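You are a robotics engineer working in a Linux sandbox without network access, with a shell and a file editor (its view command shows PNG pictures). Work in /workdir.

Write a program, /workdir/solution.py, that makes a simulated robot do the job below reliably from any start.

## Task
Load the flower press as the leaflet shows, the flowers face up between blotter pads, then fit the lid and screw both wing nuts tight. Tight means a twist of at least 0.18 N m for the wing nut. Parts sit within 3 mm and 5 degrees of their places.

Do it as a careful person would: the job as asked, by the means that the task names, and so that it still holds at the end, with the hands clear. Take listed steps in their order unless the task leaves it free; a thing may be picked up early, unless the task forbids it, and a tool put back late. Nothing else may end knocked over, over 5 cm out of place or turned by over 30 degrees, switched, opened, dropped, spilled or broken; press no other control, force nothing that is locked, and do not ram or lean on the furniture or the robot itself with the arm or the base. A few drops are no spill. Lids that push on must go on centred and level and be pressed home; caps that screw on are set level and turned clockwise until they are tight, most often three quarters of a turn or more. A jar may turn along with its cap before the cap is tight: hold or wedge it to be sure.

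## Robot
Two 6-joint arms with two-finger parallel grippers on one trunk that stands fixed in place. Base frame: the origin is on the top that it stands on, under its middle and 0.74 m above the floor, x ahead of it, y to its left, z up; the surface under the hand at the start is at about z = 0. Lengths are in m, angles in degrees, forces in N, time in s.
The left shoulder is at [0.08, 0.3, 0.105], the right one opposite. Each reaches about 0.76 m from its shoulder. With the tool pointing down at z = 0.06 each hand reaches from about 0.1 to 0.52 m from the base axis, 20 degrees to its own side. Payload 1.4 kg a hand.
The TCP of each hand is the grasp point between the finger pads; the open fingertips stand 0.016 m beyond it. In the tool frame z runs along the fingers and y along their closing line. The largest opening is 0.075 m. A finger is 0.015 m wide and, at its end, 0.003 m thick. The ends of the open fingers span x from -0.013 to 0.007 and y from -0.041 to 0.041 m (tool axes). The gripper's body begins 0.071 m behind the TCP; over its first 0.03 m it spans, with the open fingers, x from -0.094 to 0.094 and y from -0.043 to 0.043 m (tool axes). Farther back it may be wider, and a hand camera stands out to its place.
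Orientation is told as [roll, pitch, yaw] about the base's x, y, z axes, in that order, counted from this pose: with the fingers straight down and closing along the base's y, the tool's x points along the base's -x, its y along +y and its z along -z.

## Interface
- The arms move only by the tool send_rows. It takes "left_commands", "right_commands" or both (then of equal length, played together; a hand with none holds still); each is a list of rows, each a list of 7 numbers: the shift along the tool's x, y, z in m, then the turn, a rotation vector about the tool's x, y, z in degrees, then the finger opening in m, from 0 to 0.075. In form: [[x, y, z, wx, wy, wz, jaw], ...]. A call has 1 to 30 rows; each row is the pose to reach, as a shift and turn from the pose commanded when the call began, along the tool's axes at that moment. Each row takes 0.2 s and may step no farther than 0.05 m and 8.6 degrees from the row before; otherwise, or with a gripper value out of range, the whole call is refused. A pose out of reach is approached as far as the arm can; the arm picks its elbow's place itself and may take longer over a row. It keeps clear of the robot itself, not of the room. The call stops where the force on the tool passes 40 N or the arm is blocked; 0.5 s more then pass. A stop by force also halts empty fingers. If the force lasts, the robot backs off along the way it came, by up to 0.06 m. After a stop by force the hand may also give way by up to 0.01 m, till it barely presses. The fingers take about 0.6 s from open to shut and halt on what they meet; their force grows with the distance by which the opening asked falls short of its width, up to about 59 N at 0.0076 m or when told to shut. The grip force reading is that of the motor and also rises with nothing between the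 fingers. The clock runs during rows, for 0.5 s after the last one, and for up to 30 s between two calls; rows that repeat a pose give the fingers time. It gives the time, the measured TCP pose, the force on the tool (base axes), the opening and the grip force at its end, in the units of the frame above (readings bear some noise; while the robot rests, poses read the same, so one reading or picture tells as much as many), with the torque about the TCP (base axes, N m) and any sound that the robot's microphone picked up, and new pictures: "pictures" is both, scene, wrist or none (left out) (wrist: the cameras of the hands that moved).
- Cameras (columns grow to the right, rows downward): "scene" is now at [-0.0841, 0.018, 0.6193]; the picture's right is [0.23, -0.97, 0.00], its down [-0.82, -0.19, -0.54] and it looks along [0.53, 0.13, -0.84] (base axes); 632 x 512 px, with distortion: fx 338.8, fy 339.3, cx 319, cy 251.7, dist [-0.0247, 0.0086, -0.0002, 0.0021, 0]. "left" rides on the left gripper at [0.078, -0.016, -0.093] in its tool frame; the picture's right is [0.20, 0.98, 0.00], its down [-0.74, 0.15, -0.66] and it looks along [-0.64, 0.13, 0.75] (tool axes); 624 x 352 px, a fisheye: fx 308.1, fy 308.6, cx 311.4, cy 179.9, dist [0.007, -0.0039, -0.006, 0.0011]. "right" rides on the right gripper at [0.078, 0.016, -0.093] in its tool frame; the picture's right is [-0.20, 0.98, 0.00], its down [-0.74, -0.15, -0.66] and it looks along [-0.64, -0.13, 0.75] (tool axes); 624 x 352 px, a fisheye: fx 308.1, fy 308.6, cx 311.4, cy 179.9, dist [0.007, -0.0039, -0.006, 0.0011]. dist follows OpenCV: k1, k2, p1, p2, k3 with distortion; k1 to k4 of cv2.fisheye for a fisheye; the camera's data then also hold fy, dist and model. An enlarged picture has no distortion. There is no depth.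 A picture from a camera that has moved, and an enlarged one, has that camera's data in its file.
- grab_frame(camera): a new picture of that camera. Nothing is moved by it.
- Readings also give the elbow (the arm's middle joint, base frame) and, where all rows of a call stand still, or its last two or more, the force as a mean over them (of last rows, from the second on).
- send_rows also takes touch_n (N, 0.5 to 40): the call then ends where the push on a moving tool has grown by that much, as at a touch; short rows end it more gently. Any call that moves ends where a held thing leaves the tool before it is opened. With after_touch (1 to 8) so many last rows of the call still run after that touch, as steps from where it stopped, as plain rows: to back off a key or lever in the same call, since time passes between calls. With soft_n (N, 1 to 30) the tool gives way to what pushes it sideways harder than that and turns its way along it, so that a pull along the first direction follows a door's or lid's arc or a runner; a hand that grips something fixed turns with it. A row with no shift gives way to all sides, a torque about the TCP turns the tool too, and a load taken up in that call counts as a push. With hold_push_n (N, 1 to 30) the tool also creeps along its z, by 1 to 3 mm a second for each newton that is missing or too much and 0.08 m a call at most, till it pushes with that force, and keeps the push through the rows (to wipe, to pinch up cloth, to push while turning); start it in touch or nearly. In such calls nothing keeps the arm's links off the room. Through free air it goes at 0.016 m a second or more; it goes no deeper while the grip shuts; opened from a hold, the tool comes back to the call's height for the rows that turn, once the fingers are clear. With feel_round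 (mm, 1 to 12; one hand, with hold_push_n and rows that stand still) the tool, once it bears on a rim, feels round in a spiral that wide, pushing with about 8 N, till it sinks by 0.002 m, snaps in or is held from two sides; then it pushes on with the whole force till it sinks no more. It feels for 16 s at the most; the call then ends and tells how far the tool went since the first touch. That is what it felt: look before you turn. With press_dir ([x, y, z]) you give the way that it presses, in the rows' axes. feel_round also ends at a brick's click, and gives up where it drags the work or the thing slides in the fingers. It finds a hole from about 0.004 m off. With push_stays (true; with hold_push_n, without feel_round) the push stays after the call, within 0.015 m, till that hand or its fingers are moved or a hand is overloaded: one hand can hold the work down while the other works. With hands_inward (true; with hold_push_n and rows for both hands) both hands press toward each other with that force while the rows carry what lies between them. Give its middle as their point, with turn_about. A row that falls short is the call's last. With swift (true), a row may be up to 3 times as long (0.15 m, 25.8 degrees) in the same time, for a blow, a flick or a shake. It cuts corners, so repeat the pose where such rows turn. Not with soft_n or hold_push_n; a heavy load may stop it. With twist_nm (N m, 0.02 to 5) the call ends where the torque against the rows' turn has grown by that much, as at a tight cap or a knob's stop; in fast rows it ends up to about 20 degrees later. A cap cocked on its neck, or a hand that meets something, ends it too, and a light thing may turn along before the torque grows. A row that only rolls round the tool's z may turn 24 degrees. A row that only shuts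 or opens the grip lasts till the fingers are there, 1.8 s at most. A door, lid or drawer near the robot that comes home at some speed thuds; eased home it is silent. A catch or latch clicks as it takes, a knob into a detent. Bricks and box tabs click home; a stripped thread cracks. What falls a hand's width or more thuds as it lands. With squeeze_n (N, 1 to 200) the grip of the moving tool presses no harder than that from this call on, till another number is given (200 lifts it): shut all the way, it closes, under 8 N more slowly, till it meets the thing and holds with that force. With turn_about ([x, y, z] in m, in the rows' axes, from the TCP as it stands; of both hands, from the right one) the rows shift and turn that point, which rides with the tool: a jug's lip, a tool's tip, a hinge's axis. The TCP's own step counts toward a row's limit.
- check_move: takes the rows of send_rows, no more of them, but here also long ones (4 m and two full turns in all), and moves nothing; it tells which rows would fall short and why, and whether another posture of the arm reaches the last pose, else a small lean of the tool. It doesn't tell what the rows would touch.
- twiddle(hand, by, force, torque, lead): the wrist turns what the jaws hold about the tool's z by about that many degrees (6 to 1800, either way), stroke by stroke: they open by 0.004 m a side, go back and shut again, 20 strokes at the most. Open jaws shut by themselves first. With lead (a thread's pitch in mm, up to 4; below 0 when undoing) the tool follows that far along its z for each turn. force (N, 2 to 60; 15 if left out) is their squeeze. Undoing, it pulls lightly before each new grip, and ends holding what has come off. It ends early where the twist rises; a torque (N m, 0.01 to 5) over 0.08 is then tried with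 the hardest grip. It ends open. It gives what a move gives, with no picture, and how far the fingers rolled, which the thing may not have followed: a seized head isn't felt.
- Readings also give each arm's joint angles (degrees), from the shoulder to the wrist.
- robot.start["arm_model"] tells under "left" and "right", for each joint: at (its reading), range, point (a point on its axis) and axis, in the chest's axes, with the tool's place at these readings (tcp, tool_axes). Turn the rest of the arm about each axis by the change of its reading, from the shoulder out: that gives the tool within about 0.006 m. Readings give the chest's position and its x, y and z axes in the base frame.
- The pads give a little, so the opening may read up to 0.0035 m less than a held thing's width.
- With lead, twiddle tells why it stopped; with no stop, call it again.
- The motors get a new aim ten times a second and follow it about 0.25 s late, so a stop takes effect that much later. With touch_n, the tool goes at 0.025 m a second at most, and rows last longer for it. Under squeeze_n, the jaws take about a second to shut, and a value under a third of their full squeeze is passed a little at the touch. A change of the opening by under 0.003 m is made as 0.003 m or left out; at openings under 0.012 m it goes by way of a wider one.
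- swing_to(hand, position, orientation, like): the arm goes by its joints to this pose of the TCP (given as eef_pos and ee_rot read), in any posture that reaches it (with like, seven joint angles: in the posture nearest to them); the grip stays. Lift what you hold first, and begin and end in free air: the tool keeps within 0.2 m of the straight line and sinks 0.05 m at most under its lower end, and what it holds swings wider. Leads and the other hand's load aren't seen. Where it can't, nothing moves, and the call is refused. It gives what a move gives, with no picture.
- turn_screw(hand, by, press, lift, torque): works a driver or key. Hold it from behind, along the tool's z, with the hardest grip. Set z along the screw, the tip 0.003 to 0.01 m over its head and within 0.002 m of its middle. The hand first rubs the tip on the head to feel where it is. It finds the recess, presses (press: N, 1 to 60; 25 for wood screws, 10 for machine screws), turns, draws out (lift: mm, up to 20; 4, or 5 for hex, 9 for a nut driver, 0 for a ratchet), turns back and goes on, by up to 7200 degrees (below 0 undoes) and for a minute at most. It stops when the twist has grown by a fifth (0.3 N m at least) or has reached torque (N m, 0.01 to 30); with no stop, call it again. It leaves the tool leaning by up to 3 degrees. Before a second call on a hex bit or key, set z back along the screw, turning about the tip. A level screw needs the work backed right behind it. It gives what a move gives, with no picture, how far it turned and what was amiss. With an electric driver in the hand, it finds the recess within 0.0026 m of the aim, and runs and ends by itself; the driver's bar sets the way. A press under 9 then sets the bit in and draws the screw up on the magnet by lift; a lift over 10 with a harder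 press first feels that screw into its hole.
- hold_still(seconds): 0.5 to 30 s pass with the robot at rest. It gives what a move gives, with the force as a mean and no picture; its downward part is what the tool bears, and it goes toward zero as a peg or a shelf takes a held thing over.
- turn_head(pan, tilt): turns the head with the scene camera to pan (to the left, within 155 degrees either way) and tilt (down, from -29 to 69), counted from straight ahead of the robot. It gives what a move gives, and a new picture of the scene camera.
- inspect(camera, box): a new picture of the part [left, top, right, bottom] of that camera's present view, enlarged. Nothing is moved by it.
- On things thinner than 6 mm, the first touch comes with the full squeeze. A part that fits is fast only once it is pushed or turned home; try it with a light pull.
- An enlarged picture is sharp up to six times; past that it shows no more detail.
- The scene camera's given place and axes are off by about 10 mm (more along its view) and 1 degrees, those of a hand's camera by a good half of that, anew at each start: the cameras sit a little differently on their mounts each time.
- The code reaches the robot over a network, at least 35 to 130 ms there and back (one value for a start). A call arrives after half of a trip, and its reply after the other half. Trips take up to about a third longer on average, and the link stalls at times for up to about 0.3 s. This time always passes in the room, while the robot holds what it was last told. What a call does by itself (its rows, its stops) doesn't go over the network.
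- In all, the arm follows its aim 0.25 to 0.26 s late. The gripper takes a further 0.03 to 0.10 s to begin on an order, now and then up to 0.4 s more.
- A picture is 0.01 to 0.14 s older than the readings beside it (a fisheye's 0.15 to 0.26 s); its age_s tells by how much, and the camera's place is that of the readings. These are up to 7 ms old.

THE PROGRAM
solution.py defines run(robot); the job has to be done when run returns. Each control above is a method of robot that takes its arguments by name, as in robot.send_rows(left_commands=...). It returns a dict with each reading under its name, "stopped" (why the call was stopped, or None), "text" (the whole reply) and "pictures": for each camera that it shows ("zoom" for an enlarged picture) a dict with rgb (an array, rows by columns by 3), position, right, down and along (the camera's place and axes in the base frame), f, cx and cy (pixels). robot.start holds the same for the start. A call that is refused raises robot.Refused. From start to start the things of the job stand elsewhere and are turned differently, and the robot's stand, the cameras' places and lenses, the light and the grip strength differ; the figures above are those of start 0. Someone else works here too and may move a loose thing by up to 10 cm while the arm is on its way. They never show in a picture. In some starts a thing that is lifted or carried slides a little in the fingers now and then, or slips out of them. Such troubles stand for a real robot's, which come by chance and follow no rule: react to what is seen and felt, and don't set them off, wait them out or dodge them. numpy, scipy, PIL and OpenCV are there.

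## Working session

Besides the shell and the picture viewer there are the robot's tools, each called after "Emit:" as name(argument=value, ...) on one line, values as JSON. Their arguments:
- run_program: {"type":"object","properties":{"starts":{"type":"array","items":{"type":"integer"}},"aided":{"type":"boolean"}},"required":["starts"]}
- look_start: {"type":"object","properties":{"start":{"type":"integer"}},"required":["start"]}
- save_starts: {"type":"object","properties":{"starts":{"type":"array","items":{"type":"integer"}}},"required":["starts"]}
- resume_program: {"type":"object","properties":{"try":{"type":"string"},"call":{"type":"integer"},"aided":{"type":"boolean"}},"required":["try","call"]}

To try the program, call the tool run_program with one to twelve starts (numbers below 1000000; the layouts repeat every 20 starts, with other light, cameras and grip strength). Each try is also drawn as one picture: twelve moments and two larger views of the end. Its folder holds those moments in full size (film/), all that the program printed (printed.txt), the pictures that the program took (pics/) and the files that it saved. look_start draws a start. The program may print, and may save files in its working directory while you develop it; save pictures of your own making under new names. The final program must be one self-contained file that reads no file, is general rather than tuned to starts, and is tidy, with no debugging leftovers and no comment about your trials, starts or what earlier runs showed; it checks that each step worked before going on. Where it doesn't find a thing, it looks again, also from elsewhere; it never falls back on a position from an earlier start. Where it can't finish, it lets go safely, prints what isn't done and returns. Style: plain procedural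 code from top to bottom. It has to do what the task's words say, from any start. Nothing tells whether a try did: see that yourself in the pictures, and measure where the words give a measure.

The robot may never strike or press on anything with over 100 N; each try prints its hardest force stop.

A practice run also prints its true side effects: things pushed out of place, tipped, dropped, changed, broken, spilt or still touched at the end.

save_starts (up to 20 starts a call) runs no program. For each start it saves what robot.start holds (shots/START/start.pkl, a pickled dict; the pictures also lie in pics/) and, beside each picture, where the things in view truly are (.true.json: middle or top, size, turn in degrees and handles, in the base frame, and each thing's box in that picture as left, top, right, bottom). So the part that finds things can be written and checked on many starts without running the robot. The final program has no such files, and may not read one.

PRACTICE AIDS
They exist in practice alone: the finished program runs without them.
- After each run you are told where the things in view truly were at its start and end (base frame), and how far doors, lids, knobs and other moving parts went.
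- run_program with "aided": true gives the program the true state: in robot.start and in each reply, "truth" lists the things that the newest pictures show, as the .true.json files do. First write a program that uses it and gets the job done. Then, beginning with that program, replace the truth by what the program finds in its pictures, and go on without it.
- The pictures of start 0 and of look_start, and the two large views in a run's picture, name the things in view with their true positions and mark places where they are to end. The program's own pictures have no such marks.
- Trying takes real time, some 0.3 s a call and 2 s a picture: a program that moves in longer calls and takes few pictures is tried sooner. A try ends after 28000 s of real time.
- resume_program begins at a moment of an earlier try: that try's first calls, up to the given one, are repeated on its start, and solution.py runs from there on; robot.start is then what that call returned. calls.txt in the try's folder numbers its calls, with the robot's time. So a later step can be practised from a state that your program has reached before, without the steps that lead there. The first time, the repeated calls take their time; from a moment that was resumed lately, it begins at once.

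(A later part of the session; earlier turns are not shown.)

```bash
cd /workdir && cat src/00_head.py src/10_geom.py src/20_arm.py
```

```text
"""Loads the flower press as its leaflet shows, fits the lid and screws both wing nuts tight.

The arms' readings are off by some degrees, so the program first calibrates arms and cameras on the
parts, whose shapes it knows. The left hand then does the work at the press; the right hand passes
it the flowers that lie beyond its reach.
"""
from types import SimpleNamespace as Bag

import cv2
import numpy as np
from scipy.ndimage import gaussian_filter1d, map_coordinates
from scipy.optimize import least_squares, nnls
from scipy.spatial import cKDTree
from scipy.spatial.transform import Rotation

DEG = np.pi / 180
UP = np.array([0.0, 0.0, 1.0])

# The kit, in metres. Slabs are given as half length, half width and thickness.
LAYERS = ("yellow", "purple", "pink")
SLAB = {"base": (0.105, 0.040, 0.015), "pad": (0.100, 0.028, 0.006), "lid": (0.105, 0.029, 0.012)}
BOARD_TOP = 0.008
RESTING_TOP = {"base": 0.023, "pad": 0.022, "lid": 0.020}
BOLT_X, BOLT_R, BOLT_TOP, HOLE_R = 0.083, 0.003, 0.096, 0.0042
SPOT_PITCH, SPOT_R = 0.048, 0.02075
FLOWER_R, FLOWER_H, HEART_R, HEART_Z = 0.019, 0.009, 0.0052, 0.0073
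FLOWER_RINGS, BACK_RINGS = ((0.0194, 0.002), (0.01825, 0.0058)), ((0.0105, 0.009), (0.012, 0.007))
HUB_R, HUB_H, WING_HALF = 0.0073, 0.0085, 0.0015
WING = ((0.0074, 0.0018), (0.0134, 0.0045), (0.0165, 0.0131), (0.0163, 0.0166), (0.010, 0.0181), (0.0061, 0.0099))

# The robot.
JOINTS = [0, 1, 3, 4, 5, 6]
TIP = 0.016
FINGER_END = (0.0055, 0.002)
WRIST = (-0.0445, 0.0, -0.166)
HAND_CORNERS = np.array([(0, 0, TIP), (-0.094, 0, -0.071), (0.094, 0, -0.071)])
OPEN, FLOWER_JAW, NUT_JAW, WING_JAW = 0.075, 0.054, 0.046, 0.06
TRAVEL_Z = 0.128

# Friction and play are mastered by bringing each joint to rest from the same side, the way of RUN_UP.
RUN_UP = np.array([1.0, 1.0, 1.0, -1.0, 1.0, 1.0])
LEAD = np.array([0.7, 0.6, 0.5, 0.5, 0.8, 1.0]) * DEG
SHORT = np.array([0.03, 0.08, 0.05, 0.05, 0.05, 0.05]) * DEG
SIDEWAYS = np.array([True, False, False, False, True, True])

job = Bag()


class Trouble(Exception):
    """A step that could not be done."""


class Mishap(Exception):
    """An attempt that went wrong and may be made again."""


# ---------------------------------------------------------------- geometry

def spin(vector):
    return cv2.Rodrigues(np.array(vector, float))[0]


def spin_vector(R):
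    axis = np.array([R[2, 1] - R[1, 2], R[0, 2] - R[2, 0], R[1, 0] - R[0, 1]]) / 2
    sine, cosine = np.linalg.norm(axis), (R[0, 0] + R[1, 1] + R[2, 2] - 1) / 2
    if sine < 1e-4:
        return axis if cosine > 0 else cv2.Rodrigues(np.ascontiguousarray(R))[0].ravel()
    return axis * np.arctan2(sine, cosine) / sine


def pose(R=np.eye(3), p=(0, 0, 0)):
    T = np.eye(4)
    T[:3, :3], T[:3, 3] = R, p
    return T


def inverse(T):
    return pose(T[:3, :3].T, -T[:3, :3].T @ T[:3, 3])


def apply(T, points):
    return np.asarray(points, float) @ T[:3, :3].T + T[:3, 3]


def nudged(T, twist):
    """The pose shifted, and turned about its own origin, along the base's axes."""
    return pose(spin(twist[3:]) @ T[:3, :3], T[:3, 3] + twist[:3])


def gap(goal, T):
    return np.r_[goal[:3, 3] - T[:3, 3], spin_vector(goal[:3, :3] @ T[:3, :3].T)]


def raised(T, dz):
    return pose(T[:3, :3], T[:3, 3] + dz * UP)


def level(x, y, z, yaw):
    return pose(spin(yaw * UP), (x, y, z))


def heading(T):
    return np.arctan2(T[1, 0], T[0, 0])


def facing(T):
    """The way that a hand's camera faces."""
    return np.arctan2(-T[0, 1], T[1, 1])


def tilt(T):
    return np.arccos(min(1.0, abs(T[2, 2])))


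def wrap(angle, period=2 * np.pi):
    return (angle + period / 2) % period - period / 2


def unit(v):
    return v / (np.linalg.norm(v, axis=-1, keepdims=True) + 1e-12)


def apart(a, b):
    return float(np.hypot(a[0] - b[0], a[1] - b[1]))


def squared(axes):
    U, _, V = np.linalg.svd(np.array(axes, float).T)
    return U @ V


def hand_axes(yaw, lean=0.0, roll=0.0):
    """Fingers down, the hand's camera facing along yaw; lean swings the fingertips that way."""
    return spin(yaw * UP) @ spin([0, -lean, 0]) @ spin([roll, 0, 0]) @ np.diag([-1.0, 1.0, -1.0])


# ---------------------------------------------------------------- arms

# An arm's errors: joint offsets, sag for each metre of lever, the camera's twist, the stand's shift and tilt.
ERROR_MEAN = np.r_[np.zeros(6), np.array([1, 0, 4, 5]) * DEG, np.zeros(11)]
ERROR_SPREAD = np.r_[np.full(6, 2 * DEG), np.array([1, 1.5, 3, 3]) * DEG, np.full(3, 0.004), np.full(3, 0.8 * DEG),
                     np.full(3, 0.008), np.full(2, 1 * DEG)]
PLAY = np.array([0.2, 0, 0, 0.2, 0.2, 0.2]) * DEG


def make_arm(name, start):
    """An arm as it truly stands; its model is the arm as readings and commands take it."""
    given, chest = start["arm_model"][name], np.array(start["chest position"])
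    model = Bag(zero=np.array(given["at"])[JOINTS] * DEG, points=np.array(given["point"])[JOINTS] + chest,
                axes=unit(np.array(given["axis"])[JOINTS]),
                home=pose(squared(given["tool_axes"]), np.array(given["tcp"]) + chest))
    arm = Bag(name=name, model=model, zero=model.zero, limits=np.array(given["range"])[JOINTS] * DEG,
              command=model.home, motor=model.zero.copy(), slack=np.zeros(6),
              lag=np.array([[-0.6, -1.6, -1.2, -1.0, -0.9, -1.1], [0.55, 1.1, 1.1, 1.0, 1.0, 1.1]]) * DEG,
              mount=inverse(model.home) @ camera_pose(start["pictures"][name]),
              lens=lens_of(start["pictures"][name]), jaw=OPEN, width=OPEN, tint=None, reply={}, tips=[], in_step=True,
              parked=False, primed=False)
    set_errors(arm, ERROR_MEAN.copy())
    return arm


def stand(arm, errors):
    foot = pose(p=arm.model.points[0])
    return nudged(foot, np.r_[errors[16:21], 0]) @ inverse(foot)


def set_errors(arm, errors):
    T = stand(arm, errors)
    arm.errors, arm.home = errors, T @ arm.model.home
    arm.points, arm.axes = apply(T, arm.model.points), arm.model.axes @ T[:3, :3].T
    arm.eye = nudged(arm.mount, errors[10:16])


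def chain(arm, q):
    """The tool's pose at these joint angles, and each joint's place and axis."""
    R, p, places, axes = np.eye(3), np.zeros(3), [], []
    for point, axis, turn in zip(arm.points, arm.axes, q - arm.zero):
        places.append(R @ point + p)
        axes.append(R @ axis)
        R = R @ spin(axis * turn)
        p = places[-1] - R @ point
    return pose(R, p) @ arm.home, np.array(places), np.array(axes)


def jacobian(point, places, axes):
    return np.vstack([np.cross(axes, point - places).T, axes.T])


def solve(arm, T, seed):
    """The joint angles nearest to the seed that give this pose, or None."""
    q = seed.copy()
    for _ in range(40):
        here, places, axes = chain(arm, q)
        miss = gap(T, here)
        if np.abs(miss).max() < 2e-6:
            return q
        J = jacobian(here[:3, 3], places, axes)
        step = np.linalg.solve(J.T @ J + 1e-6 * np.eye(6), J.T @ miss)
        q += step * min(1.0, 0.4 / np.abs(step).max())
    return None


def bend(arm, q, errors):
    """By how much the links stand off their motors, play aside."""
    T, places, axes = chain(arm.model, q)
    lever = np.cross(axes[1:5], apply(T, (-0.02, 0, -0.06)) - places[1:5]) @ -UP
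    return errors[:6] + np.r_[0, errors[6:10] * lever, 0]


def links(arm, motor, slack, errors):
    return motor + bend(arm, motor, errors) + PLAY * slack


def posture(arm):
    return links(arm, arm.motor, arm.slack, arm.errors)


def tool(arm):
    """Where the tool truly is."""
    return chain(arm, posture(arm))[0]


def within_limits(arm, q, margin=2.5 * DEG):
    motor = q - arm.errors[:6]
    return bool(np.all(motor > arm.limits[:, 0] + margin) and np.all(motor < arm.limits[:, 1] - margin)
                and motor[2] > 24 * DEG)


def azimuth(arm, place):
    return np.arctan2(place[1] - arm.points[0][1], place[0] - arm.points[0][0])


def reach(arm, T, margin=2.5 * DEG):
    """The elbow-up posture for a pose of the tool, or None if the arm cannot take it."""
    wrist, camera = apply(T, [WRIST, (0.1, 0, -0.09)])
    if apart(wrist, arm.points[0]) < 0.145 + 0.2 * margin or apart(camera, arm.points[0]) < 0.075 + 0.2 * margin:
        return None
    way, sense = azimuth(arm, wrist), np.sign(arm.axes[[0, 5], 2])
    seed = np.array([way * sense[0], 0.3, 1.5, 1.3, np.pi / 2, wrap(facing(T) - way) * sense[1]])
    q = solve(arm, T, seed)
    return q if q is not None and within_limits(arm, q, margin) else None


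def leaned(arm, T, most, point=(0, 0, TIP), margin=2.5 * DEG):
    """The pose, leaned outward about a point of the tool no more than the arm needs; or None."""
    pivot = apply(T, point)
    axis = unit(np.cross(pivot - arm.points[0], UP))
    for lean in np.arange(0, most + 1e-6, 1.5 * DEG):
        R = spin(axis * lean) @ T[:3, :3]
        candidate = pose(R, pivot - R @ point)
        if reach(arm, candidate, margin) is not None:
            return candidate
    return None


def read_pose(reply, name):
    roll, pitch, yaw = np.array(reply[name + "_ee_rot"]) * DEG
    return pose(hand_axes(yaw, -pitch, roll), reply[name + "_eef_pos"])


def take_reading(arm, reply):
    rough = np.array(reply[arm.name + "_joint angles"])[JOINTS] * DEG
    picture = (reply.get("pictures") or {}).get(arm.name)
    read = camera_pose(picture) @ inverse(arm.mount) if picture else read_pose(reply, arm.name)
    motor = solve(arm.model, read, rough)
    if motor is None or np.abs(motor - rough).max() > 0.5 * DEG:
        motor = rough
    arm.slack = np.clip(arm.slack - (motor - arm.motor) / PLAY.max(), -1, 1)
    arm.motor, arm.width, arm.reply = motor, reply[arm.name + "_width"], reply


def send(arm, commands, jaws=None, **options):
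    """Plays joint commands as rows, with more rows between those that lie too far apart."""
    jaws = [arm.jaw] * len(commands) if jaws is None else jaws
    steps, last, arm.parked, arm.primed = [], arm.command, False, False
    for q, jaw in zip(commands, jaws):
        T = chain(arm.model, np.clip(q, arm.limits[:, 0] + 0.1 * DEG, arm.limits[:, 1] - 0.1 * DEG))[0]
        way = gap(T, last)
        turn = spin_vector(last[:3, :3].T @ T[:3, :3])
        widest = 23 if np.linalg.norm(way[:3]) < 1e-6 and np.hypot(*turn[:2]) < 1e-5 else 8.4
        count = int(max(np.linalg.norm(way[:3]) / 0.048, np.linalg.norm(turn) / (widest * DEG))) + 1
        steps += [(nudged(last, way * k / count), jaw) for k in range(1, count + 1)]
        last = T
    for first in range(0, len(steps), 30):
        rows, begin = [], arm.command
        for T, jaw in steps[first:first + 30]:
            local = inverse(arm.command) @ T
            rows.append([float(v) for v in (*local[:3, 3], *spin_vector(local[:3, :3]) / DEG, jaw)])
        extra = {k: v for k, v in options.items() if k != "pictures" or first + 30 >= len(steps)}
        reply = job.robot.send_rows(**{arm.name + "_commands": rows}, **extra)
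        arm.command, arm.jaw = T, jaw
        take_reading(arm, reply)
        if reply["stopped"] or any("out of reach" in key for key in reply):
            arm.command = nearest_on_way([begin] + [T for T, _ in steps[first:first + 30]], read_pose(reply, arm.name))
            arm.in_step = False
            return False
    return True


def nearest_on_way(way, T):
    """Where a stop leaves the command: on the rows' line, as far along as the tool got."""
    poses = [nudged(a, gap(b, a) * share) for a, b in zip(way, way[1:]) for share in np.linspace(0, 1, 11)]
    return min(poses, key=lambda P: np.linalg.norm(gap(P, T) * [1, 1, 1, 0.1, 0.1, 0.1]))


def get_in_step(arm):
    """After a stop, makes sure of the commanded pose by naming it outright. It needs free air."""
    if not arm.in_step:
        T = chain(arm.model, arm.motor + lag_along(arm, 0))[0]
        angles = Rotation.from_matrix(T[:3, :3] @ hand_axes(0)).as_euler("xyz", degrees=True)
        try:
            take_reading(arm, job.robot.swing_to(hand=arm.name, position=T[:3, 3].tolist(), orientation=angles.tolist()))
            arm.command, arm.in_step = T, True
        except job.robot.Refused:
            pass


def motor_for(arm, q, direction):
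    """The motor angles that bring the links to q, coming along the direction."""
    return q - bend(arm, q - arm.errors[:6], arm.errors) + PLAY * direction


def lag_along(arm, direction):
    """How far a command must lead its motor to overcome friction; midway for a joint at rest."""
    return arm.lag.mean(0) + direction * (arm.lag[1] - arm.lag[0]) / 2


def commands_for(arm, path):
    """Joint commands that make the links follow a path in spite of friction and play."""
    commands, at, motor, direction = [], posture(arm), arm.motor, np.zeros(6)
    for q in path:
        moves = np.abs(q - at) > 0.08 * DEG
        direction = np.where(moves, np.sign(q - at), direction)
        motor = np.where(moves, motor_for(arm, q, direction), motor)
        at = np.where(moves, q, at)
        commands.append(motor + lag_along(arm, direction))
    return commands, motor, direction


def route(arm, start, goal, step):
    """Postures from one to another, with the tool on a straight line."""
    a, b = chain(arm, start)[0], chain(arm, goal)[0]
    count = int(max(np.linalg.norm(b[:3, 3] - a[:3, 3]) / step, np.abs(goal - start).max() / (7.5 * DEG))) + 1
    path = []
    for share in np.arange(1, count + 1) / count:
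        rough = start + share * (goal - start)
        q = solve(arm, pose(chain(arm, rough)[0][:3, :3], a[:3, 3] + share * (b[:3, 3] - a[:3, 3])), rough)
        path.append(q if q is not None and within_limits(arm, q, 1.5 * DEG) else rough)
    return path


def run_up(arm, q):
    """Commands that back every joint off and bring it to q from the same side as always."""
    motor = motor_for(arm, q, RUN_UP)
    back = motor - RUN_UP * 0.9 * DEG + lag_along(arm, -RUN_UP)
    end = motor + lag_along(arm, RUN_UP)
    ramp = [end - RUN_UP * short * DEG for short in (0.9, 0.6, 0.3, 0, 0, 0)]
    return [back, back] + ramp + [motor + lag_along(arm, 0)], motor


def learn_lag(arm, motor, direction, rate):
    miss = np.clip(motor - arm.motor, -0.5 * DEG, 0.5 * DEG)
    arm.lag[0] += rate * miss * (direction < 0)
    arm.lag[1] += rate * miss * (direction > 0)


def posture_for(arm, T):
    q = reach(arm, T, 1.2 * DEG)
    if q is None:
        raise Mishap("the %s hand cannot reach %s" % (arm.name, T[:3, 3].round(3)))
    return q


def play(arm, commands, jaw=None, **options):
    if not send(arm, commands, None if jaw is None else [jaw] * len(commands), **options):
        raise Mishap(arm.reply["stopped"] or "the %s hand fell short" % arm.name)


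def move(arm, goals, step=0.035, exact=False, **options):
    """Takes the tool through these poses. An exact move ends with a run-up, which needs free air."""
    path, q = [], posture(arm)
    for T in goals:
        goal = posture_for(arm, T)
        path += route(arm, q, goal, step)
        q = goal
    if exact:
        ending, motor = run_up(arm, q)
        play(arm, commands_for(arm, path[:-1])[0] + ending, **options)
        arm.slack, arm.primed = -RUN_UP, True
        learn_lag(arm, motor, RUN_UP, 0.6)
    else:
        commands, motor, direction = commands_for(arm, path)
        play(arm, commands + [commands[-1]] * 2 + [motor + lag_along(arm, 0)], **options)


def above(arm, goal, rise):
    """A pose over the goal from which every joint comes to it the way of the run-up."""
    q = posture_for(arm, goal)
    lead = RUN_UP * (q - posture_for(arm, raised(goal, rise)))
    return chain(arm, q - RUN_UP * np.maximum(lead, LEAD))[0]


def glide(arm, way):
    """Turns the joints on by these angles the way of the run-up, first those that move the tool sideways."""
    way = np.where(way > 0.04 * DEG, way, 0)
    motor, commands = arm.motor, []
    for part in (way * SIDEWAYS, way * ~SIDEWAYS) if way.max() > DEG else (way,):
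        motor, last = motor + RUN_UP * part, np.minimum(part, 0.9 * DEG)
        shares = np.linspace(1, 0, int(np.ceil((part - last).max() / DEG)) + 1)[1:]
        shorts = [last + share * (part - last) for share in shares]
        shorts += [np.minimum(last, short * DEG) for short in (0.6, 0.3) if short * DEG < last.max()] + [0, 0, 0]
        commands += [motor + lag_along(arm, RUN_UP * (part > 0)) - RUN_UP * short for short in shorts]
    play(arm, commands + [motor + lag_along(arm, 0)])
    arm.primed = True
    if np.abs(motor - arm.motor).max() < 0.7 * DEG:
        learn_lag(arm, motor, RUN_UP * (way > 0), 0.4)


def approach(arm, goal, tolerance, rise=0.012, point=(0, 0, TIP), span=0.02):
    """Brings a point that rides with the tool down to its goal; span is the lever on which yaw counts."""
    weights, work, q = np.array([1, 1, 0.7, 0.015, 0.015, span]), pose(p=point), posture_for(arm, goal)
    for attempt in range(5):
        if attempt or not arm.primed or min(RUN_UP * (q - posture(arm))) < -0.05 * DEG:
            lift = goal[2, 3] + rise - tool(arm)[2, 3]
            move(arm, [raised(tool(arm), lift)] * int(lift > 0.004) + [above(arm, goal, rise)], 0.006, exact=True)
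        step = RUN_UP * (motor_for(arm, q, RUN_UP) - arm.motor) - SHORT
        for glides in range(6):
            glide(arm, step)
            T, places, axes = chain(arm, posture(arm))
            miss = weights * gap(goal @ work, T @ work)
            dbg("   glide", (step / DEG).round(2), mm(miss / weights))
            if miss[2] < (-0.003 if glides else -0.007):
                raise Mishap("the hand has landed on something")
            if np.linalg.norm(miss) < tolerance:
                return
            J = weights[:, None] * jacobian((T @ work)[:3, 3], places, axes) * RUN_UP
            step = nnls(np.vstack([J, np.diag([0.03, 0.06, 0.06, 0.02, 0.015, 0.005])]), np.r_[miss, np.zeros(6)])[0]
            step[step < 0.045 * DEG] = 0
            if np.linalg.norm(J @ step - miss) > min(0.8 * np.linalg.norm(miss), 1.2 * tolerance):
                break
        if np.linalg.norm(miss) < tolerance * (1.25 + 0.25 * attempt):
            return
    raise Mishap("the hand would not come to its place")


def way_up(arm, T, z):
    """Poses that lift the tool to a height; straight up for as long as the arm can."""
    radial = (T[:3, 3] - arm.points[0]) * [1, 1, 0]
    easier, pull, way = unit(radial) * np.sign(0.25 - np.linalg.norm(radial)), 0.0, []
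    for dz in np.linspace(0, z - T[2, 3], max(0, int((z - T[2, 3]) / 0.028 + 0.85)) + 1)[1:]:
        for more in np.arange(0, 0.12, 0.008):
            lifted = pose(T[:3, :3], T[:3, 3] + dz * UP + (pull + more) * easier)
            if reach(arm, lifted) is not None:
                way, pull = way + [lifted], pull + more
                break
    return way


def travel(arm, goal, height=None, **options):
    """Goes up, across and down to the goal."""
    height = job.travel_z if height is None else height
    move(arm, way_up(arm, tool(arm), height) + way_up(arm, goal, height)[::-1] + [goal], **options)


def set_jaw(arm, opening, **options):
    """Opens or shuts the fingers with the arm at rest."""
    take_reading(arm, job.robot.send_rows(**{arm.name + "_commands": [[0.0] * 6 + [opening]] * 2}, **options))
    arm.jaw = opening
    return arm.width


def park(arm):
    """Takes the hand to its own side, out of the scene camera's way and above what lies there."""
    foot = arm.points[0] * [1, 1, 0]
    goal = (pose(hand_axes(35 * DEG), foot + (0.10, 0.20, job.travel_z)) if arm is job.left
            else pose(hand_axes(-15 * DEG, 15 * DEG), foot + (0.30, -0.09, 0.19)))
    if not arm.parked:
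        travel(arm, goal, step=0.04)
        arm.parked = True
```

```bash
cd /workdir && cat src/30_cam.py src/40_edges.py src/45_small.py
```

```text
# ---------------------------------------------------------------- pictures

def camera_pose(picture):
    return pose(squared([picture["right"], picture["down"], picture["along"]]), picture["position"])


def project(view, points):
    """The pixels at which points of the base frame show."""
    lens = view.lens
    x, y, z = np.moveaxis((np.asarray(points, float) - view.T[:3, 3]) @ view.T[:3, :3], -1, 0)
    if lens.get("model") == "fisheye":
        radius = np.hypot(x, y) + 1e-12
        angle = np.minimum(np.arctan2(radius, z), 1.5)
        scale = angle * np.polyval([*lens["dist"][::-1], 1], angle ** 2) / radius
        u, v = x * scale, y * scale
    else:
        u, v = x / np.maximum(z, 1e-3), y / np.maximum(z, 1e-3)
        if "dist" in lens:
            k1, k2, p1, p2, k3 = lens["dist"]
            r2 = np.minimum(u * u + v * v, 4)
            scale = 1 + r2 * (k1 + r2 * (k2 + r2 * k3))
            u, v = (u * scale + 2 * p1 * u * v + p2 * (r2 + 2 * u * u),
                    v * scale + p1 * (r2 + 2 * v * v) + 2 * p2 * u * v)
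    return np.stack([lens["cx"] + lens["f"] * u, lens["cy"] + lens.get("fy", lens["f"]) * v], -1).clip(-3e3, 3e3)


def sample(image, pixels, outside=0.0):
    grid = pixels.reshape(len(pixels), -1, 2).astype(np.float32)
    values = cv2.remap(image, grid[..., 0], grid[..., 1], cv2.INTER_LINEAR,
                       borderMode=cv2.BORDER_CONSTANT, borderValue=(outside,) * 4)
    return values.reshape(pixels.shape[:-1] + image.shape[2:])


def lens_of(picture):
    return {"size": np.shape(picture["rgb"])[:2], **{k: v for k, v in picture.items() if k != "rgb"}}


def make_view(picture, T, tint):
    """A picture with its camera's pose, and two hue maps that count from the board's colour."""
    rgb = np.asarray(picture["rgb"], np.float32) + 4
    log = np.log(rgb)
    tint = (0, 0) if tint is None else tint
    view = Bag(lens=lens_of(picture), T=T, rgb=rgb,
               red=log[..., 0] - log[..., 1] - np.float32(tint[0]),
               yellow=log[..., 1] - log[..., 2] - np.float32(tint[1]),
               light=rgb.mean(2), clear=np.ones(rgb.shape[:2], np.float32))
    view.clear[:3] = view.clear[-3:] = view.clear[:, :3] = view.clear[:, -3:] = 0
    return view


def hide(view, corners, margin=3):
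    """Marks the part of the picture that a convex body covers."""
    corners = np.asarray(corners)
    share = np.linspace(0, 1, 5)[:, None, None, None]
    points = (corners[:, None] * share + corners[None] * (1 - share)).reshape(-1, 3)
    hull = cv2.convexHull(project(view, points).round().astype(np.int32))
    view.clear = view.clear.copy()
    cv2.fillConvexPoly(view.clear, hull, 0)
    cv2.polylines(view.clear, [hull], True, 0, 2 * margin + 1)


def finger_parts(width):
    """Convex pieces of both fingers, in the tool's frame."""
    rings = np.array([(16, -5.2, 5.5, 0, 3.2), (-3, -20, 5.5, 0, 6), (-24, -34.5, 6.5, 1, 12),
                      (-47.5, -45.5, 7, 3, 22), (-77.5, -25, 9, 6, 29)]) / 1000
    return [np.array([(x, side * (width / 2 + y), z) for z, back, front, inner, outer in rings[k:k + 2]
                      for x in (back, front) for y in (inner, outer)]) for side in (-1, 1) for k in range(4)]


def hand_view(arm, points=None):
    """What the hand's camera sees now; enlarged round the points if there are any."""
    camera = tool(arm) @ arm.eye
    if points is not None:
        picture = job.robot.inspect(camera=arm.name, box=zoom_box(arm.lens, camera, points))["pictures"]["zoom"]
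    else:
        picture = (arm.reply.get("pictures") or job.robot.grab_frame(camera=arm.name)["pictures"])[arm.name]
    view = make_view(picture, camera, arm.tint)
    for part in finger_parts(arm.width):
        hide(view, apply(tool(arm), part), 2 + round(picture["f"] / 300) if arm.tips else 18)
    return view


def zoom_box(lens, camera, points):
    pixels = project(Bag(lens=lens, T=camera), points)
    height, width = lens["size"]
    low, high = pixels.min(0).clip(0, [width - 20, height - 20]), pixels.max(0).clip(20, [width, height])
    return [int(low[0]), int(low[1]), int(high[0]), int(high[1])]


def scene_view(points):
    """An enlarged picture from the scene camera that takes in these points."""
    camera = nudged(job.scene_given, job.scene_errors)
    picture = job.robot.inspect(camera="scene", box=zoom_box(job.scene_lens, camera, points))["pictures"]["zoom"]
    view = make_view(picture, camera, job.scene_tint)
    for arm in job.arms:
        T, places, _ = chain(arm, posture(arm))
        spine = [arm.points[0] * [1, 1, 0], *places[1:5], T[:3, 3] - 0.06 * T[:3, 2]]
        for a, b in zip(spine, spine[1:]):
            hide(view, np.vstack([box_corners(0.03, 0.03, -0.03, 0.03) + end for end in (a, b)]))
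        for part in finger_parts(arm.width) + [box_corners(0.1, 0.045, -0.11, -0.07)]:
            hide(view, apply(T, part))
    return view


def box_corners(half_x, half_y, low, high):
    return np.array([(x, y, z) for x in (-half_x, half_x) for y in (-half_y, half_y) for z in (low, high)])


def ground_grid(centre, half_x, half_y, z, cell):
    xs, ys = np.arange(-half_x, half_x + 1e-9, cell), np.arange(-half_y, half_y + 1e-9, cell)
    return np.stack(np.broadcast_arrays(centre[0] + xs[:, None], centre[1] + ys[None], z), -1)


def ramp(values, low, high):
    return np.clip((values - low) / (high - low), 0, 1).astype(np.float32)


def likeness(view, kind):
    """From 0 to 1, how much each pixel has the colour of this kind of thing."""
    red, yellow = (cv2.GaussianBlur(channel, (0, 0), 0.8) for channel in (view.red, view.yellow))
    if kind == "pad":
        return ramp(red + 0.5 * yellow, -0.09, -0.19) * ramp(yellow, -0.6, -0.45)
    if kind in ("base", "lid"):
        return ramp(red, 0.07, 0.15) * ramp(yellow, -0.15, -0.02) * ramp(yellow - red, 0.4, 0.2)
    if kind == "board":
        return ramp(np.abs(red), 0.08, 0.04) * ramp(np.abs(yellow), 0.14, 0.08)
    if kind == "green":
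        return ramp(red, -0.19, -0.3) * ramp(yellow, -0.2, -0.05)
    if kind == "brass":
        return ramp(yellow - 0.5 * red, 0.15, 0.35)
    rosy = ramp(red - 0.45 * yellow, 0.16, 0.3) * ramp(yellow, -0.12, -0.28)
    if kind == "purple":
        return rosy * ramp(red + 0.4 * yellow, 0.07, 0.01)
    if kind == "pink":
        return rosy * ramp(red + 0.4 * yellow, 0.01, 0.07)
    return ramp(yellow - red, 0.18, 0.42)


# ---------------------------------------------------------------- fitting known shapes to pictures

# An edge point holds: place, direction along the edge, direction across it, rounding and its look.
PALE_ENDS, DARK_LINE, RED_ENDS, LIGHT_ENDS = range(4)
SEARCH = (14, 10, 6, 4, 2.5, 2)
WIDE_SEARCH = (24, 16, 10, 6, 4, 2.5, 2)


def straight(a, b, across, look, step=0.005, rounding=0.0):
    a, b = np.array(a, float), np.array(b, float)
    count = max(2, round(np.linalg.norm(b - a) / step))
    return np.array([[*a + (b - a) * (k + 0.5) / count, *unit(b - a), *across, rounding, look]
                     for k in range(count)])


def oval(centre, rx, ry, count, look, inward=False, yaw=0.0):
    angle = (np.arange(count) + 0.5) * 2 * np.pi / count
    cos, sin, zero = np.cos(angle), np.sin(angle), np.zeros(count)
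    R = spin(yaw * UP).T
    return np.c_[np.c_[rx * cos, ry * sin, zero] @ R + centre, unit(np.c_[-rx * sin, ry * cos, zero]) @ R,
                 unit(np.c_[ry * cos, rx * sin, zero]) @ R * (-1 if inward else 1), zero, zero + look]


def placed(T, edges):
    R = T[:3, :3].T
    return np.c_[apply(T, edges[:, :3]), edges[:, 3:6] @ R, edges[:, 6:9] @ R, edges[:, 9:]]


def slab_edges(kind, camera, bolts_from=0.0, holes=True):
    """The edges of a slab, from the middle of its top, as a camera at this place sees them."""
    length, width, thick = SLAB[kind]
    inset, bevel = (0.0002, 0.0) if kind == "pad" else (0.0016, 0.0015)
    parts = []
    for out, far, along, half in (((1, 0, 0), length, (0, 1, 0), width), ((0, 1, 0), width, (1, 0, 0), length)):
        for sign in (-1, 1):
            out_, along_ = sign * np.array(out, float), (half - 0.005) * np.array(along, float)
            near = kind != "pad" and camera @ out_ > far
            middle = (far - inset) * out_ - (thick - bevel if near else bevel) * UP
            parts.append(straight(middle - along_, middle + along_, out_, PALE_ENDS if kind == "pad" else RED_ENDS,
                                  0.006 if half > 0.05 else 0.003, bevel))
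    if kind == "pad":
        parts += [oval((k * SPOT_PITCH, 0, 0), SPOT_R, SPOT_R, 28, DARK_LINE) for k in (-1, 0, 1)]
    if kind != "base" and holes:
        parts += [oval((k * BOLT_X, 0, -0.7 * bevel), HOLE_R, HOLE_R, 10, LIGHT_ENDS, True) for k in (-1, 1)]
    if kind == "lid":
        for x, size in ((-0.04, 0.008), (0.0, 0.012), (0.04, 0.008)):
            for yaw in np.arange(8) * 45 * DEG:
                centre = (x + size * np.cos(yaw), size * np.sin(yaw), 0)
                parts.append(oval(centre, 0.5 * size, 0.24 * size, 4, LIGHT_ENDS, True, yaw))
    if kind == "base":
        for x in (-BOLT_X, BOLT_X):
            across = unit(np.cross(UP, camera - (x, 0, 0)))
            top = BOLT_TOP - RESTING_TOP["base"] - 0.002
            parts += [straight((x, 0, min(bolts_from + 0.003, top - 0.005)), (x, 0, top), side * across,
                               RED_ENDS, 0.005, -0.9 * BOLT_R) for side in (-1, 1)]
    return np.vstack(parts)


def outline_points(view, edges):
    """Where edges lie as seen from the camera: a rounded edge shows at its silhouette."""
    side = unit(np.cross(edges[:, 3:6], edges[:, :3] - view.T[:3, 3]))
    side *= np.sign((side * edges[:, 6:9]).sum(1))[:, None]
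    return edges[:, :3] + edges[:, 9:10] * side, side


def find_edges(view, edges, search):
    """For each edge point, the pixel nearby at which the picture shows such an edge."""
    points, side = outline_points(view, edges)
    pixel = project(view, points)
    along = unit(project(view, points + 1e-4 * edges[:, 3:6]) - pixel)
    normal = along[:, ::-1] * [-1, 1]
    normal *= np.sign(((project(view, points + 1e-4 * side) - pixel) * normal).sum(1))[:, None]
    offsets = np.arange(-search - 4, search + 4.1, 0.5)
    grid = (pixel[:, None, None] + offsets[None, :, None, None] * normal[:, None, None]
            + np.array([-1.2, 0, 1.2])[None, None, :, None] * along[:, None, None])
    look = edges[:, 10].astype(int)
    profile = np.choose(look[:, None], [sample(channel, grid, 1.0).mean(2)
                                        for channel in (view.rgb[..., 2], view.light, view.red, view.light)])
    brightness = np.where(look[:, None] == RED_ENDS, 1.0, gaussian_filter1d(profile, 4, axis=1))
    response = np.where(look[:, None] == DARK_LINE, gaussian_filter1d(profile, 2.0, axis=1, order=2, truncate=6),
                        -gaussian_filter1d(profile, 2.0, axis=1, order=1))
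    strength = response / brightness / np.array([0.015, 0.002, 0.008, 0.015])[look][:, None]
    peak = (response > np.roll(response, 1, 1)) & (response >= np.roll(response, -1, 1)) & (np.abs(offsets) <= search)
    score = np.where(peak & (strength > 1), np.minimum(strength, 3 + 0.1 * strength), 0)
    score *= np.exp(-0.5 * (offsets / search) ** 2)
    rows, best = np.arange(len(edges)), score.argmax(1).clip(1, len(offsets) - 2)
    before, top, after = (response[rows, best + k] for k in (-1, 0, 1))
    shift = offsets[best] + 0.25 * np.clip((before - after) / np.minimum(before - 2 * top + after, -1e-9), -1, 1)
    found = pixel + shift[:, None] * normal
    visible = sample(view.clear, pixel[:, None])[:, 0] > 0.99
    usable = visible & (score[rows, best] > 0) & (sample(view.clear, found[:, None])[:, 0] > 0.99)
    return points, found, normal, usable, visible


def fit_shape(view, T, edges, spread, searches):
    """Fits a shape's pose to the picture. Spread is how far the first guess may be off, as a twist."""
    guess, prior = T, np.diag(1 / np.asarray(spread, float) ** 2)
    for search in searches:
        points, found, normal, usable, visible = find_edges(view, placed(T, edges), search)
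        if usable.sum() < 12:
            return Bag(T=guess, share=0.0, count=0, information=prior * 0)
        local = apply(inverse(T), points[usable])
        found, normal, scale = found[usable], normal[usable], max(0.5, search / 4)
        for _ in range(4):
            points = apply(T, local)
            pixel = project(view, points)
            miss = ((found - pixel) * normal).sum(1)
            slope = np.stack([((project(view, points + 1e-5 * axis) - pixel) * normal).sum(1) / 1e-5
                              for axis in np.eye(3)], 1)
            J = np.c_[slope, np.cross(points - T[:3, 3], slope)]
            weight = 1 / (1 + (miss / scale) ** 2) / (2 * scale) ** 2
            information = J.T @ (weight[:, None] * J)
            T = nudged(T, np.linalg.solve(information + prior, J.T @ (weight * miss) + prior @ gap(guess, T)))
    count = int((np.abs(miss) < 1.0).sum())
    return Bag(T=T, share=count / visible.sum(), count=count, information=information)


def fit_slab(view, kind, T, spread, searches=SEARCH, **options):
    edges = slab_edges(kind, apply(inverse(T), view.T[:3, 3]), **options)
    return fit_shape(view, T, edges, spread, searches)


def slab_candidates(view, kind, centre, half_x, half_y, z, count, yaws=np.arange(0, 180, 4) * DEG):
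    """The poses at which a slab's colour and size fit the picture best."""
    cell = 0.003
    length, width, thick = SLAB[kind]
    grid = ground_grid(centre, half_x + 0.12, half_y + 0.12, z - (0 if kind == "pad" else thick / 2), cell)
    pixels = project(view, grid)
    evidence = (2 * sample(likeness(view, kind), pixels) - 1) * sample(view.clear, pixels)
    offsets = ground_grid((0, 0), 0.126, 0.126, 0, cell)
    scores = []
    for yaw in yaws:
        local = np.abs(offsets @ spin(yaw * UP))
        beyond = np.maximum(local[..., 0] - length, local[..., 1] - width - (0 if kind == "pad" else 0.004))
        inside, rim, ring = beyond < 0, (beyond < 0) & (beyond > -0.01), (beyond > 0) & (beyond < 0.01)
        kernel = 0.25 * inside / inside.sum() + 0.25 * rim / rim.sum() - 0.5 * ring / ring.sum()
        scores.append(cv2.filter2D(evidence, -1, kernel.astype(np.float32), borderType=cv2.BORDER_CONSTANT))
    best, turn = np.max(scores, 0), np.argmax(scores, 0)
    best[(np.abs(grid[..., :2] - centre[:2]) > (half_x, half_y)).any(-1)] = -1
    poses = []
    while len(poses) < count and best.max() > 0.15:
        at = np.unravel_index(best.argmax(), best.shape)
        poses.append(level(*grid[at][:2], z, yaws[turn[at]]))
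        best[np.linalg.norm(grid - grid[at], axis=-1) < 0.045] = -1
    return poses


# ---------------------------------------------------------------- flowers and nuts in pictures

def ring(radius, z, count=48):
    angle = np.arange(count) * 2 * np.pi / count
    return np.c_[radius * np.cos(angle), radius * np.sin(angle), np.full(count, z)]


def flower_cloud(rings=FLOWER_RINGS):
    """A flower's petals, or its upturned back, as a convex cloud of points from the middle of its underside."""
    return np.vstack([ring(radius, z) for radius, z in rings])


def nut_parts():
    """A nut's hub and wings as convex clouds of points, from the middle of its underside."""
    corners = np.array(WING)
    outline = np.vstack([np.linspace(a, b, 4, endpoint=False) for a, b in zip(corners, np.roll(corners, -1, 0))])
    wings = [np.array([(side * x, y, z) for x, z in outline for y in (-WING_HALF, WING_HALF)]) for side in (-1, 1)]
    return [np.vstack([ring(HUB_R, 0), ring(HUB_R, HUB_H)])] + wings


def signed_distance(mask):
    """Pixels from the mask's edge, below zero inside."""
    mask = mask.astype(np.uint8)
    inside, outside = (cv2.distanceTransform(m, cv2.DIST_L2, cv2.DIST_MASK_PRECISE) for m in (mask, 1 - mask))
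    return cv2.GaussianBlur(np.where(mask, 0.5 - inside, outside - 0.5).astype(np.float32), (0, 0), 1)


def grown(mask, pixels):
    """The mask grown by a round margin; shrunk if that is below zero."""
    if pixels < 0:
        return ~grown(~mask, -pixels)
    return cv2.distanceTransform((~mask).astype(np.uint8), cv2.DIST_L2, cv2.DIST_MASK_PRECISE) <= pixels


def pixels_per_mm(view, place):
    return 0.001 * view.lens["f"] / np.linalg.norm(place - view.T[:3, 3])


def covered(view, parts, T):
    """The pixels that a shape covers."""
    mask = np.zeros(view.clear.shape, np.uint8)
    for part in parts:
        hull = cv2.convexHull((project(view, apply(T, part)) * 16).astype(np.int32))
        cv2.fillConvexPoly(mask, hull, 1, shift=4)
    return mask > 0


def silhouette(view, parts, T):
    """The points of a shape that lie on its outline and are in plain view."""
    pixels = [project(view, apply(T, part)) for part in parts]
    hulls = [cv2.convexHull(p.astype(np.float32)) for p in pixels]
    points, pixels = np.vstack(parts), np.vstack(pixels)
    depth = np.max([[cv2.pointPolygonTest(hull, (float(u), float(v)), True) for u, v in pixels] for hull in hulls], 0)
    return points[(depth < 0.05) & (sample(view.clear, pixels[:, None])[:, 0] > 0.99)]


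def fit_outline(view, mask, parts, T, spread, anchor=None):
    """Fits a shape's pose to a mask; an anchor is a point of the shape and the pixel where it shows."""
    per_mm = pixels_per_mm(view, T[:3, 3])
    distance, spread, x = signed_distance(mask) / per_mm, np.asarray(spread, float), np.zeros(6)

    def beyond(x, points):
        pixels = project(view, apply(nudged(T, x * spread), points))
        return map_coordinates(distance, pixels.T[::-1], order=1, mode="nearest")

    def misses(x, points, scale):
        miss = beyond(x, points) / scale
        extra = [] if anchor is None else (project(view, apply(nudged(T, x * spread), anchor[0])) - anchor[1]) / per_mm
        return np.r_[0.7 * miss / (1 + miss ** 2) ** 0.4, 4 * np.array(extra), x]

    for scale in (2.0, 1.0, 0.5, 0.35):
        points = silhouette(view, parts, nudged(T, x * spread))
        if len(points) < 10:
            return Bag(T=T, cover=0.0, snug=0.0)
        x = least_squares(misses, x, args=(points, scale), method="lm", xtol=1e-3).x
    shape = covered(view, parts, nudged(T, x * spread)) & (view.clear > 0)
    return Bag(T=nudged(T, x * spread), cover=(shape & mask).sum() / max(1, shape.sum()),
               snug=np.mean(np.abs(beyond(x, points)) < 0.8))


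def patch_near(view, kind, place, radius, low, high):
    """The patch of a colour that lies in an upright cylinder, without threads and specks."""
    region = covered(view, [np.vstack([ring(radius, low), ring(radius, high)])], pose(p=place))
    mask = (likeness(view, kind) > 0.5) & region & (view.clear > 0)
    if kind in LAYERS:
        mask |= (likeness(view, "green") > 0.5) & region & (view.clear > 0)
    thread = 0.35 * pixels_per_mm(view, place)
    mask = grown(grown(mask, -thread), thread) & mask
    count, labels = cv2.connectedComponents(mask.astype(np.uint8))
    core = covered(view, [ring(0.55 * radius, (low + high) / 2)], pose(p=place))
    inner = np.bincount(labels[core & mask], minlength=count)
    return (inner > 0.1 * inner.max())[labels]


def filled(mask):
    """The mask without its holes."""
    contours = cv2.findContours(mask.astype(np.uint8), cv2.RETR_EXTERNAL, cv2.CHAIN_APPROX_SIMPLE)[0]
    return cv2.drawContours(np.zeros(mask.shape, np.uint8), contours, -1, 1, -1) > 0


def find_heart(view, colour, T, squash, mask):
    """The pixel at the middle of a flower's heart, a smooth disc of another hue; None if it does not show."""
    per_mm, middle = pixels_per_mm(view, T[:3, 3]), project(view, apply(T, HEART_Z * UP))
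    half = int(9 * per_mm)
    light = np.log(cv2.GaussianBlur(view.light, (0, 0), max(0.8, 0.2 * per_mm)))
    rough = np.minimum(np.hypot(*np.gradient(light)) * per_mm, 0.3)
    hue = view.red - 0.3 * view.yellow if colour == "yellow" else 0.3 * view.yellow

    def disc(scale):
        kernel = np.zeros((2 * half + 1,) * 2, np.uint8)
        outline = project(view, apply(T, ring(scale * HEART_R, HEART_Z) @ squash)) - middle + half
        return cv2.fillConvexPoly(kernel, (16 * outline).astype(np.int32), 1, shift=4).astype(np.float32)

    def mean(image, kernel):
        return cv2.filter2D(image * view.clear, -1, kernel) / (cv2.filter2D(view.clear, -1, kernel) + 1)

    inner, rim, outer = disc(0.8), disc(1.2) - disc(0.9), disc(1.5) - disc(1.05)
    score = mean(rough, rim) - 2 * mean(rough, inner) + mean(hue, disc(1.0)) - mean(hue, outer)
    score *= covered(view, [ring(0.011, HEART_Z)], T) & grown(mask, -4 * per_mm)
    shown = cv2.filter2D(view.clear, -1, disc(1.0) / disc(1.0).sum())
    row, column = np.unravel_index((score * (shown > 0.3)).argmax(), score.shape)
    return np.array([column, row], float) if score[row, column] > 0.07 and shown[row, column] > 0.85 else None


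def fit_flower(view, colour, T, spread, squash=np.eye(3)):
    """Fits a flower by the tips of its petals and by its heart, or by its green back if it lies face down."""
    per_mm = pixels_per_mm(view, T[:3, 3])
    mask = patch_near(view, colour, T[:3, 3], FLOWER_R + 0.008, -0.004, 0.009)
    if mask.sum() < 150 * per_mm ** 2:
        return Bag(T=T, cover=0.0, snug=0.0, face_down=False, anchored=False)
    back = filled(grown(grown(mask & (likeness(view, "green") > 0.5), -per_mm), per_mm))
    if back.sum() > 100 * per_mm ** 2:
        middle = ground_point(view, np.argwhere(back).mean(0)[::-1], T[2, 3] + FLOWER_H) - FLOWER_H * UP
        fit = fit_outline(view, back, [flower_cloud(BACK_RINGS) @ squash], pose(T[:3, :3], middle), spread)
        return Bag(**vars(fit), face_down=True, anchored=False)
    mask = filled(grown(grown(mask, 8 * per_mm), -8 * per_mm))
    heart = find_heart(view, colour, T, squash, mask)
    fit = fit_outline(view, mask, [flower_cloud() @ squash], T, spread, None if heart is None else (HEART_Z * UP, heart))
    return Bag(**vars(fit), face_down=False, anchored=heart is not None)


def guess_nut(view, mask, floors, tilts):
    """The pose, on one of these floors and with one of these tilts, in which a nut best fills the mask."""
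    parts, pixel, guesses = nut_parts(), np.argwhere(mask).mean(0)[::-1], []
    for tipped in tilts:
        for yaw in np.arange(0, 360 if tipped else 180, 10) * DEG:
            R = spin(yaw * UP) @ spin([tipped, 0, 0])
            middle, lowest = R @ (0.007 * UP), (np.vstack(parts) @ R.T)[:, 2].min()
            guesses += [pose(R, ground_point(view, pixel, z - lowest + middle[2]) - middle) for z in floors]
    return min(guesses, key=lambda T: (covered(view, parts, T) & (view.clear > 0) ^ mask).sum())


def fit_nut(view, T, spread, floors=None, tilts=(0,)):
    """Fits a wing nut near a pose. With floors given, only its rough place is taken as known."""
    mask = filled(patch_near(view, "brass", T[:3, 3], 0.026, -0.008, 0.02))
    if floors and mask.any():
        T = guess_nut(view, mask, floors, tilts)
    return fit_outline(view, mask, nut_parts(), T, spread)


def ground_point(view, pixel, z):
    """The point at this height that shows at a pixel of an enlarged picture."""
    lens = view.lens
    ray = view.T[:3, :3] @ ((pixel[0] - lens["cx"]) / lens["f"], (pixel[1] - lens["cy"]) / lens["f"], 1)
    return view.T[:3, 3] + ray * (z - view.T[2, 3]) / ray[2]


def spots(view, kind, centre, half, z, radius, least):
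    """Places where a round patch of a colour and size stands out, the plainest first."""
    cell = 0.002
    grid = ground_grid(centre, half[0] + 0.04, half[1] + 0.04, z, cell)
    pixels = project(view, grid)
    image = likeness(view, kind)
    if kind in LAYERS:
        image = np.maximum(image, filled(image > 0.5).astype(np.float32))
    evidence = sample(image * view.clear, pixels)
    if kind == "brass":
        evidence[grown(cv2.blur(evidence, (31, 31)) > 0.7, 22)] = 0
    reach_ = np.linalg.norm(ground_grid((0, 0), 0.036, 0.036, 0, cell), axis=-1)
    inside, around = reach_ < radius, (reach_ > radius + 0.005) & (reach_ < radius + 0.012)
    score = cv2.filter2D(evidence, -1, (inside / inside.sum() - 1.2 * around / around.sum()).astype(np.float32))
    score[(np.abs(grid[..., :2] - centre[:2]) > half).any(-1)] = 0
    places = []
    while score.max() > least:
        at = np.unravel_index(score.argmax(), score.shape)
        places.append(Bag(p=grid[at], score=float(score[at])))
        score[np.linalg.norm(grid - grid[at], axis=-1) < 0.03] = 0
    return places
```

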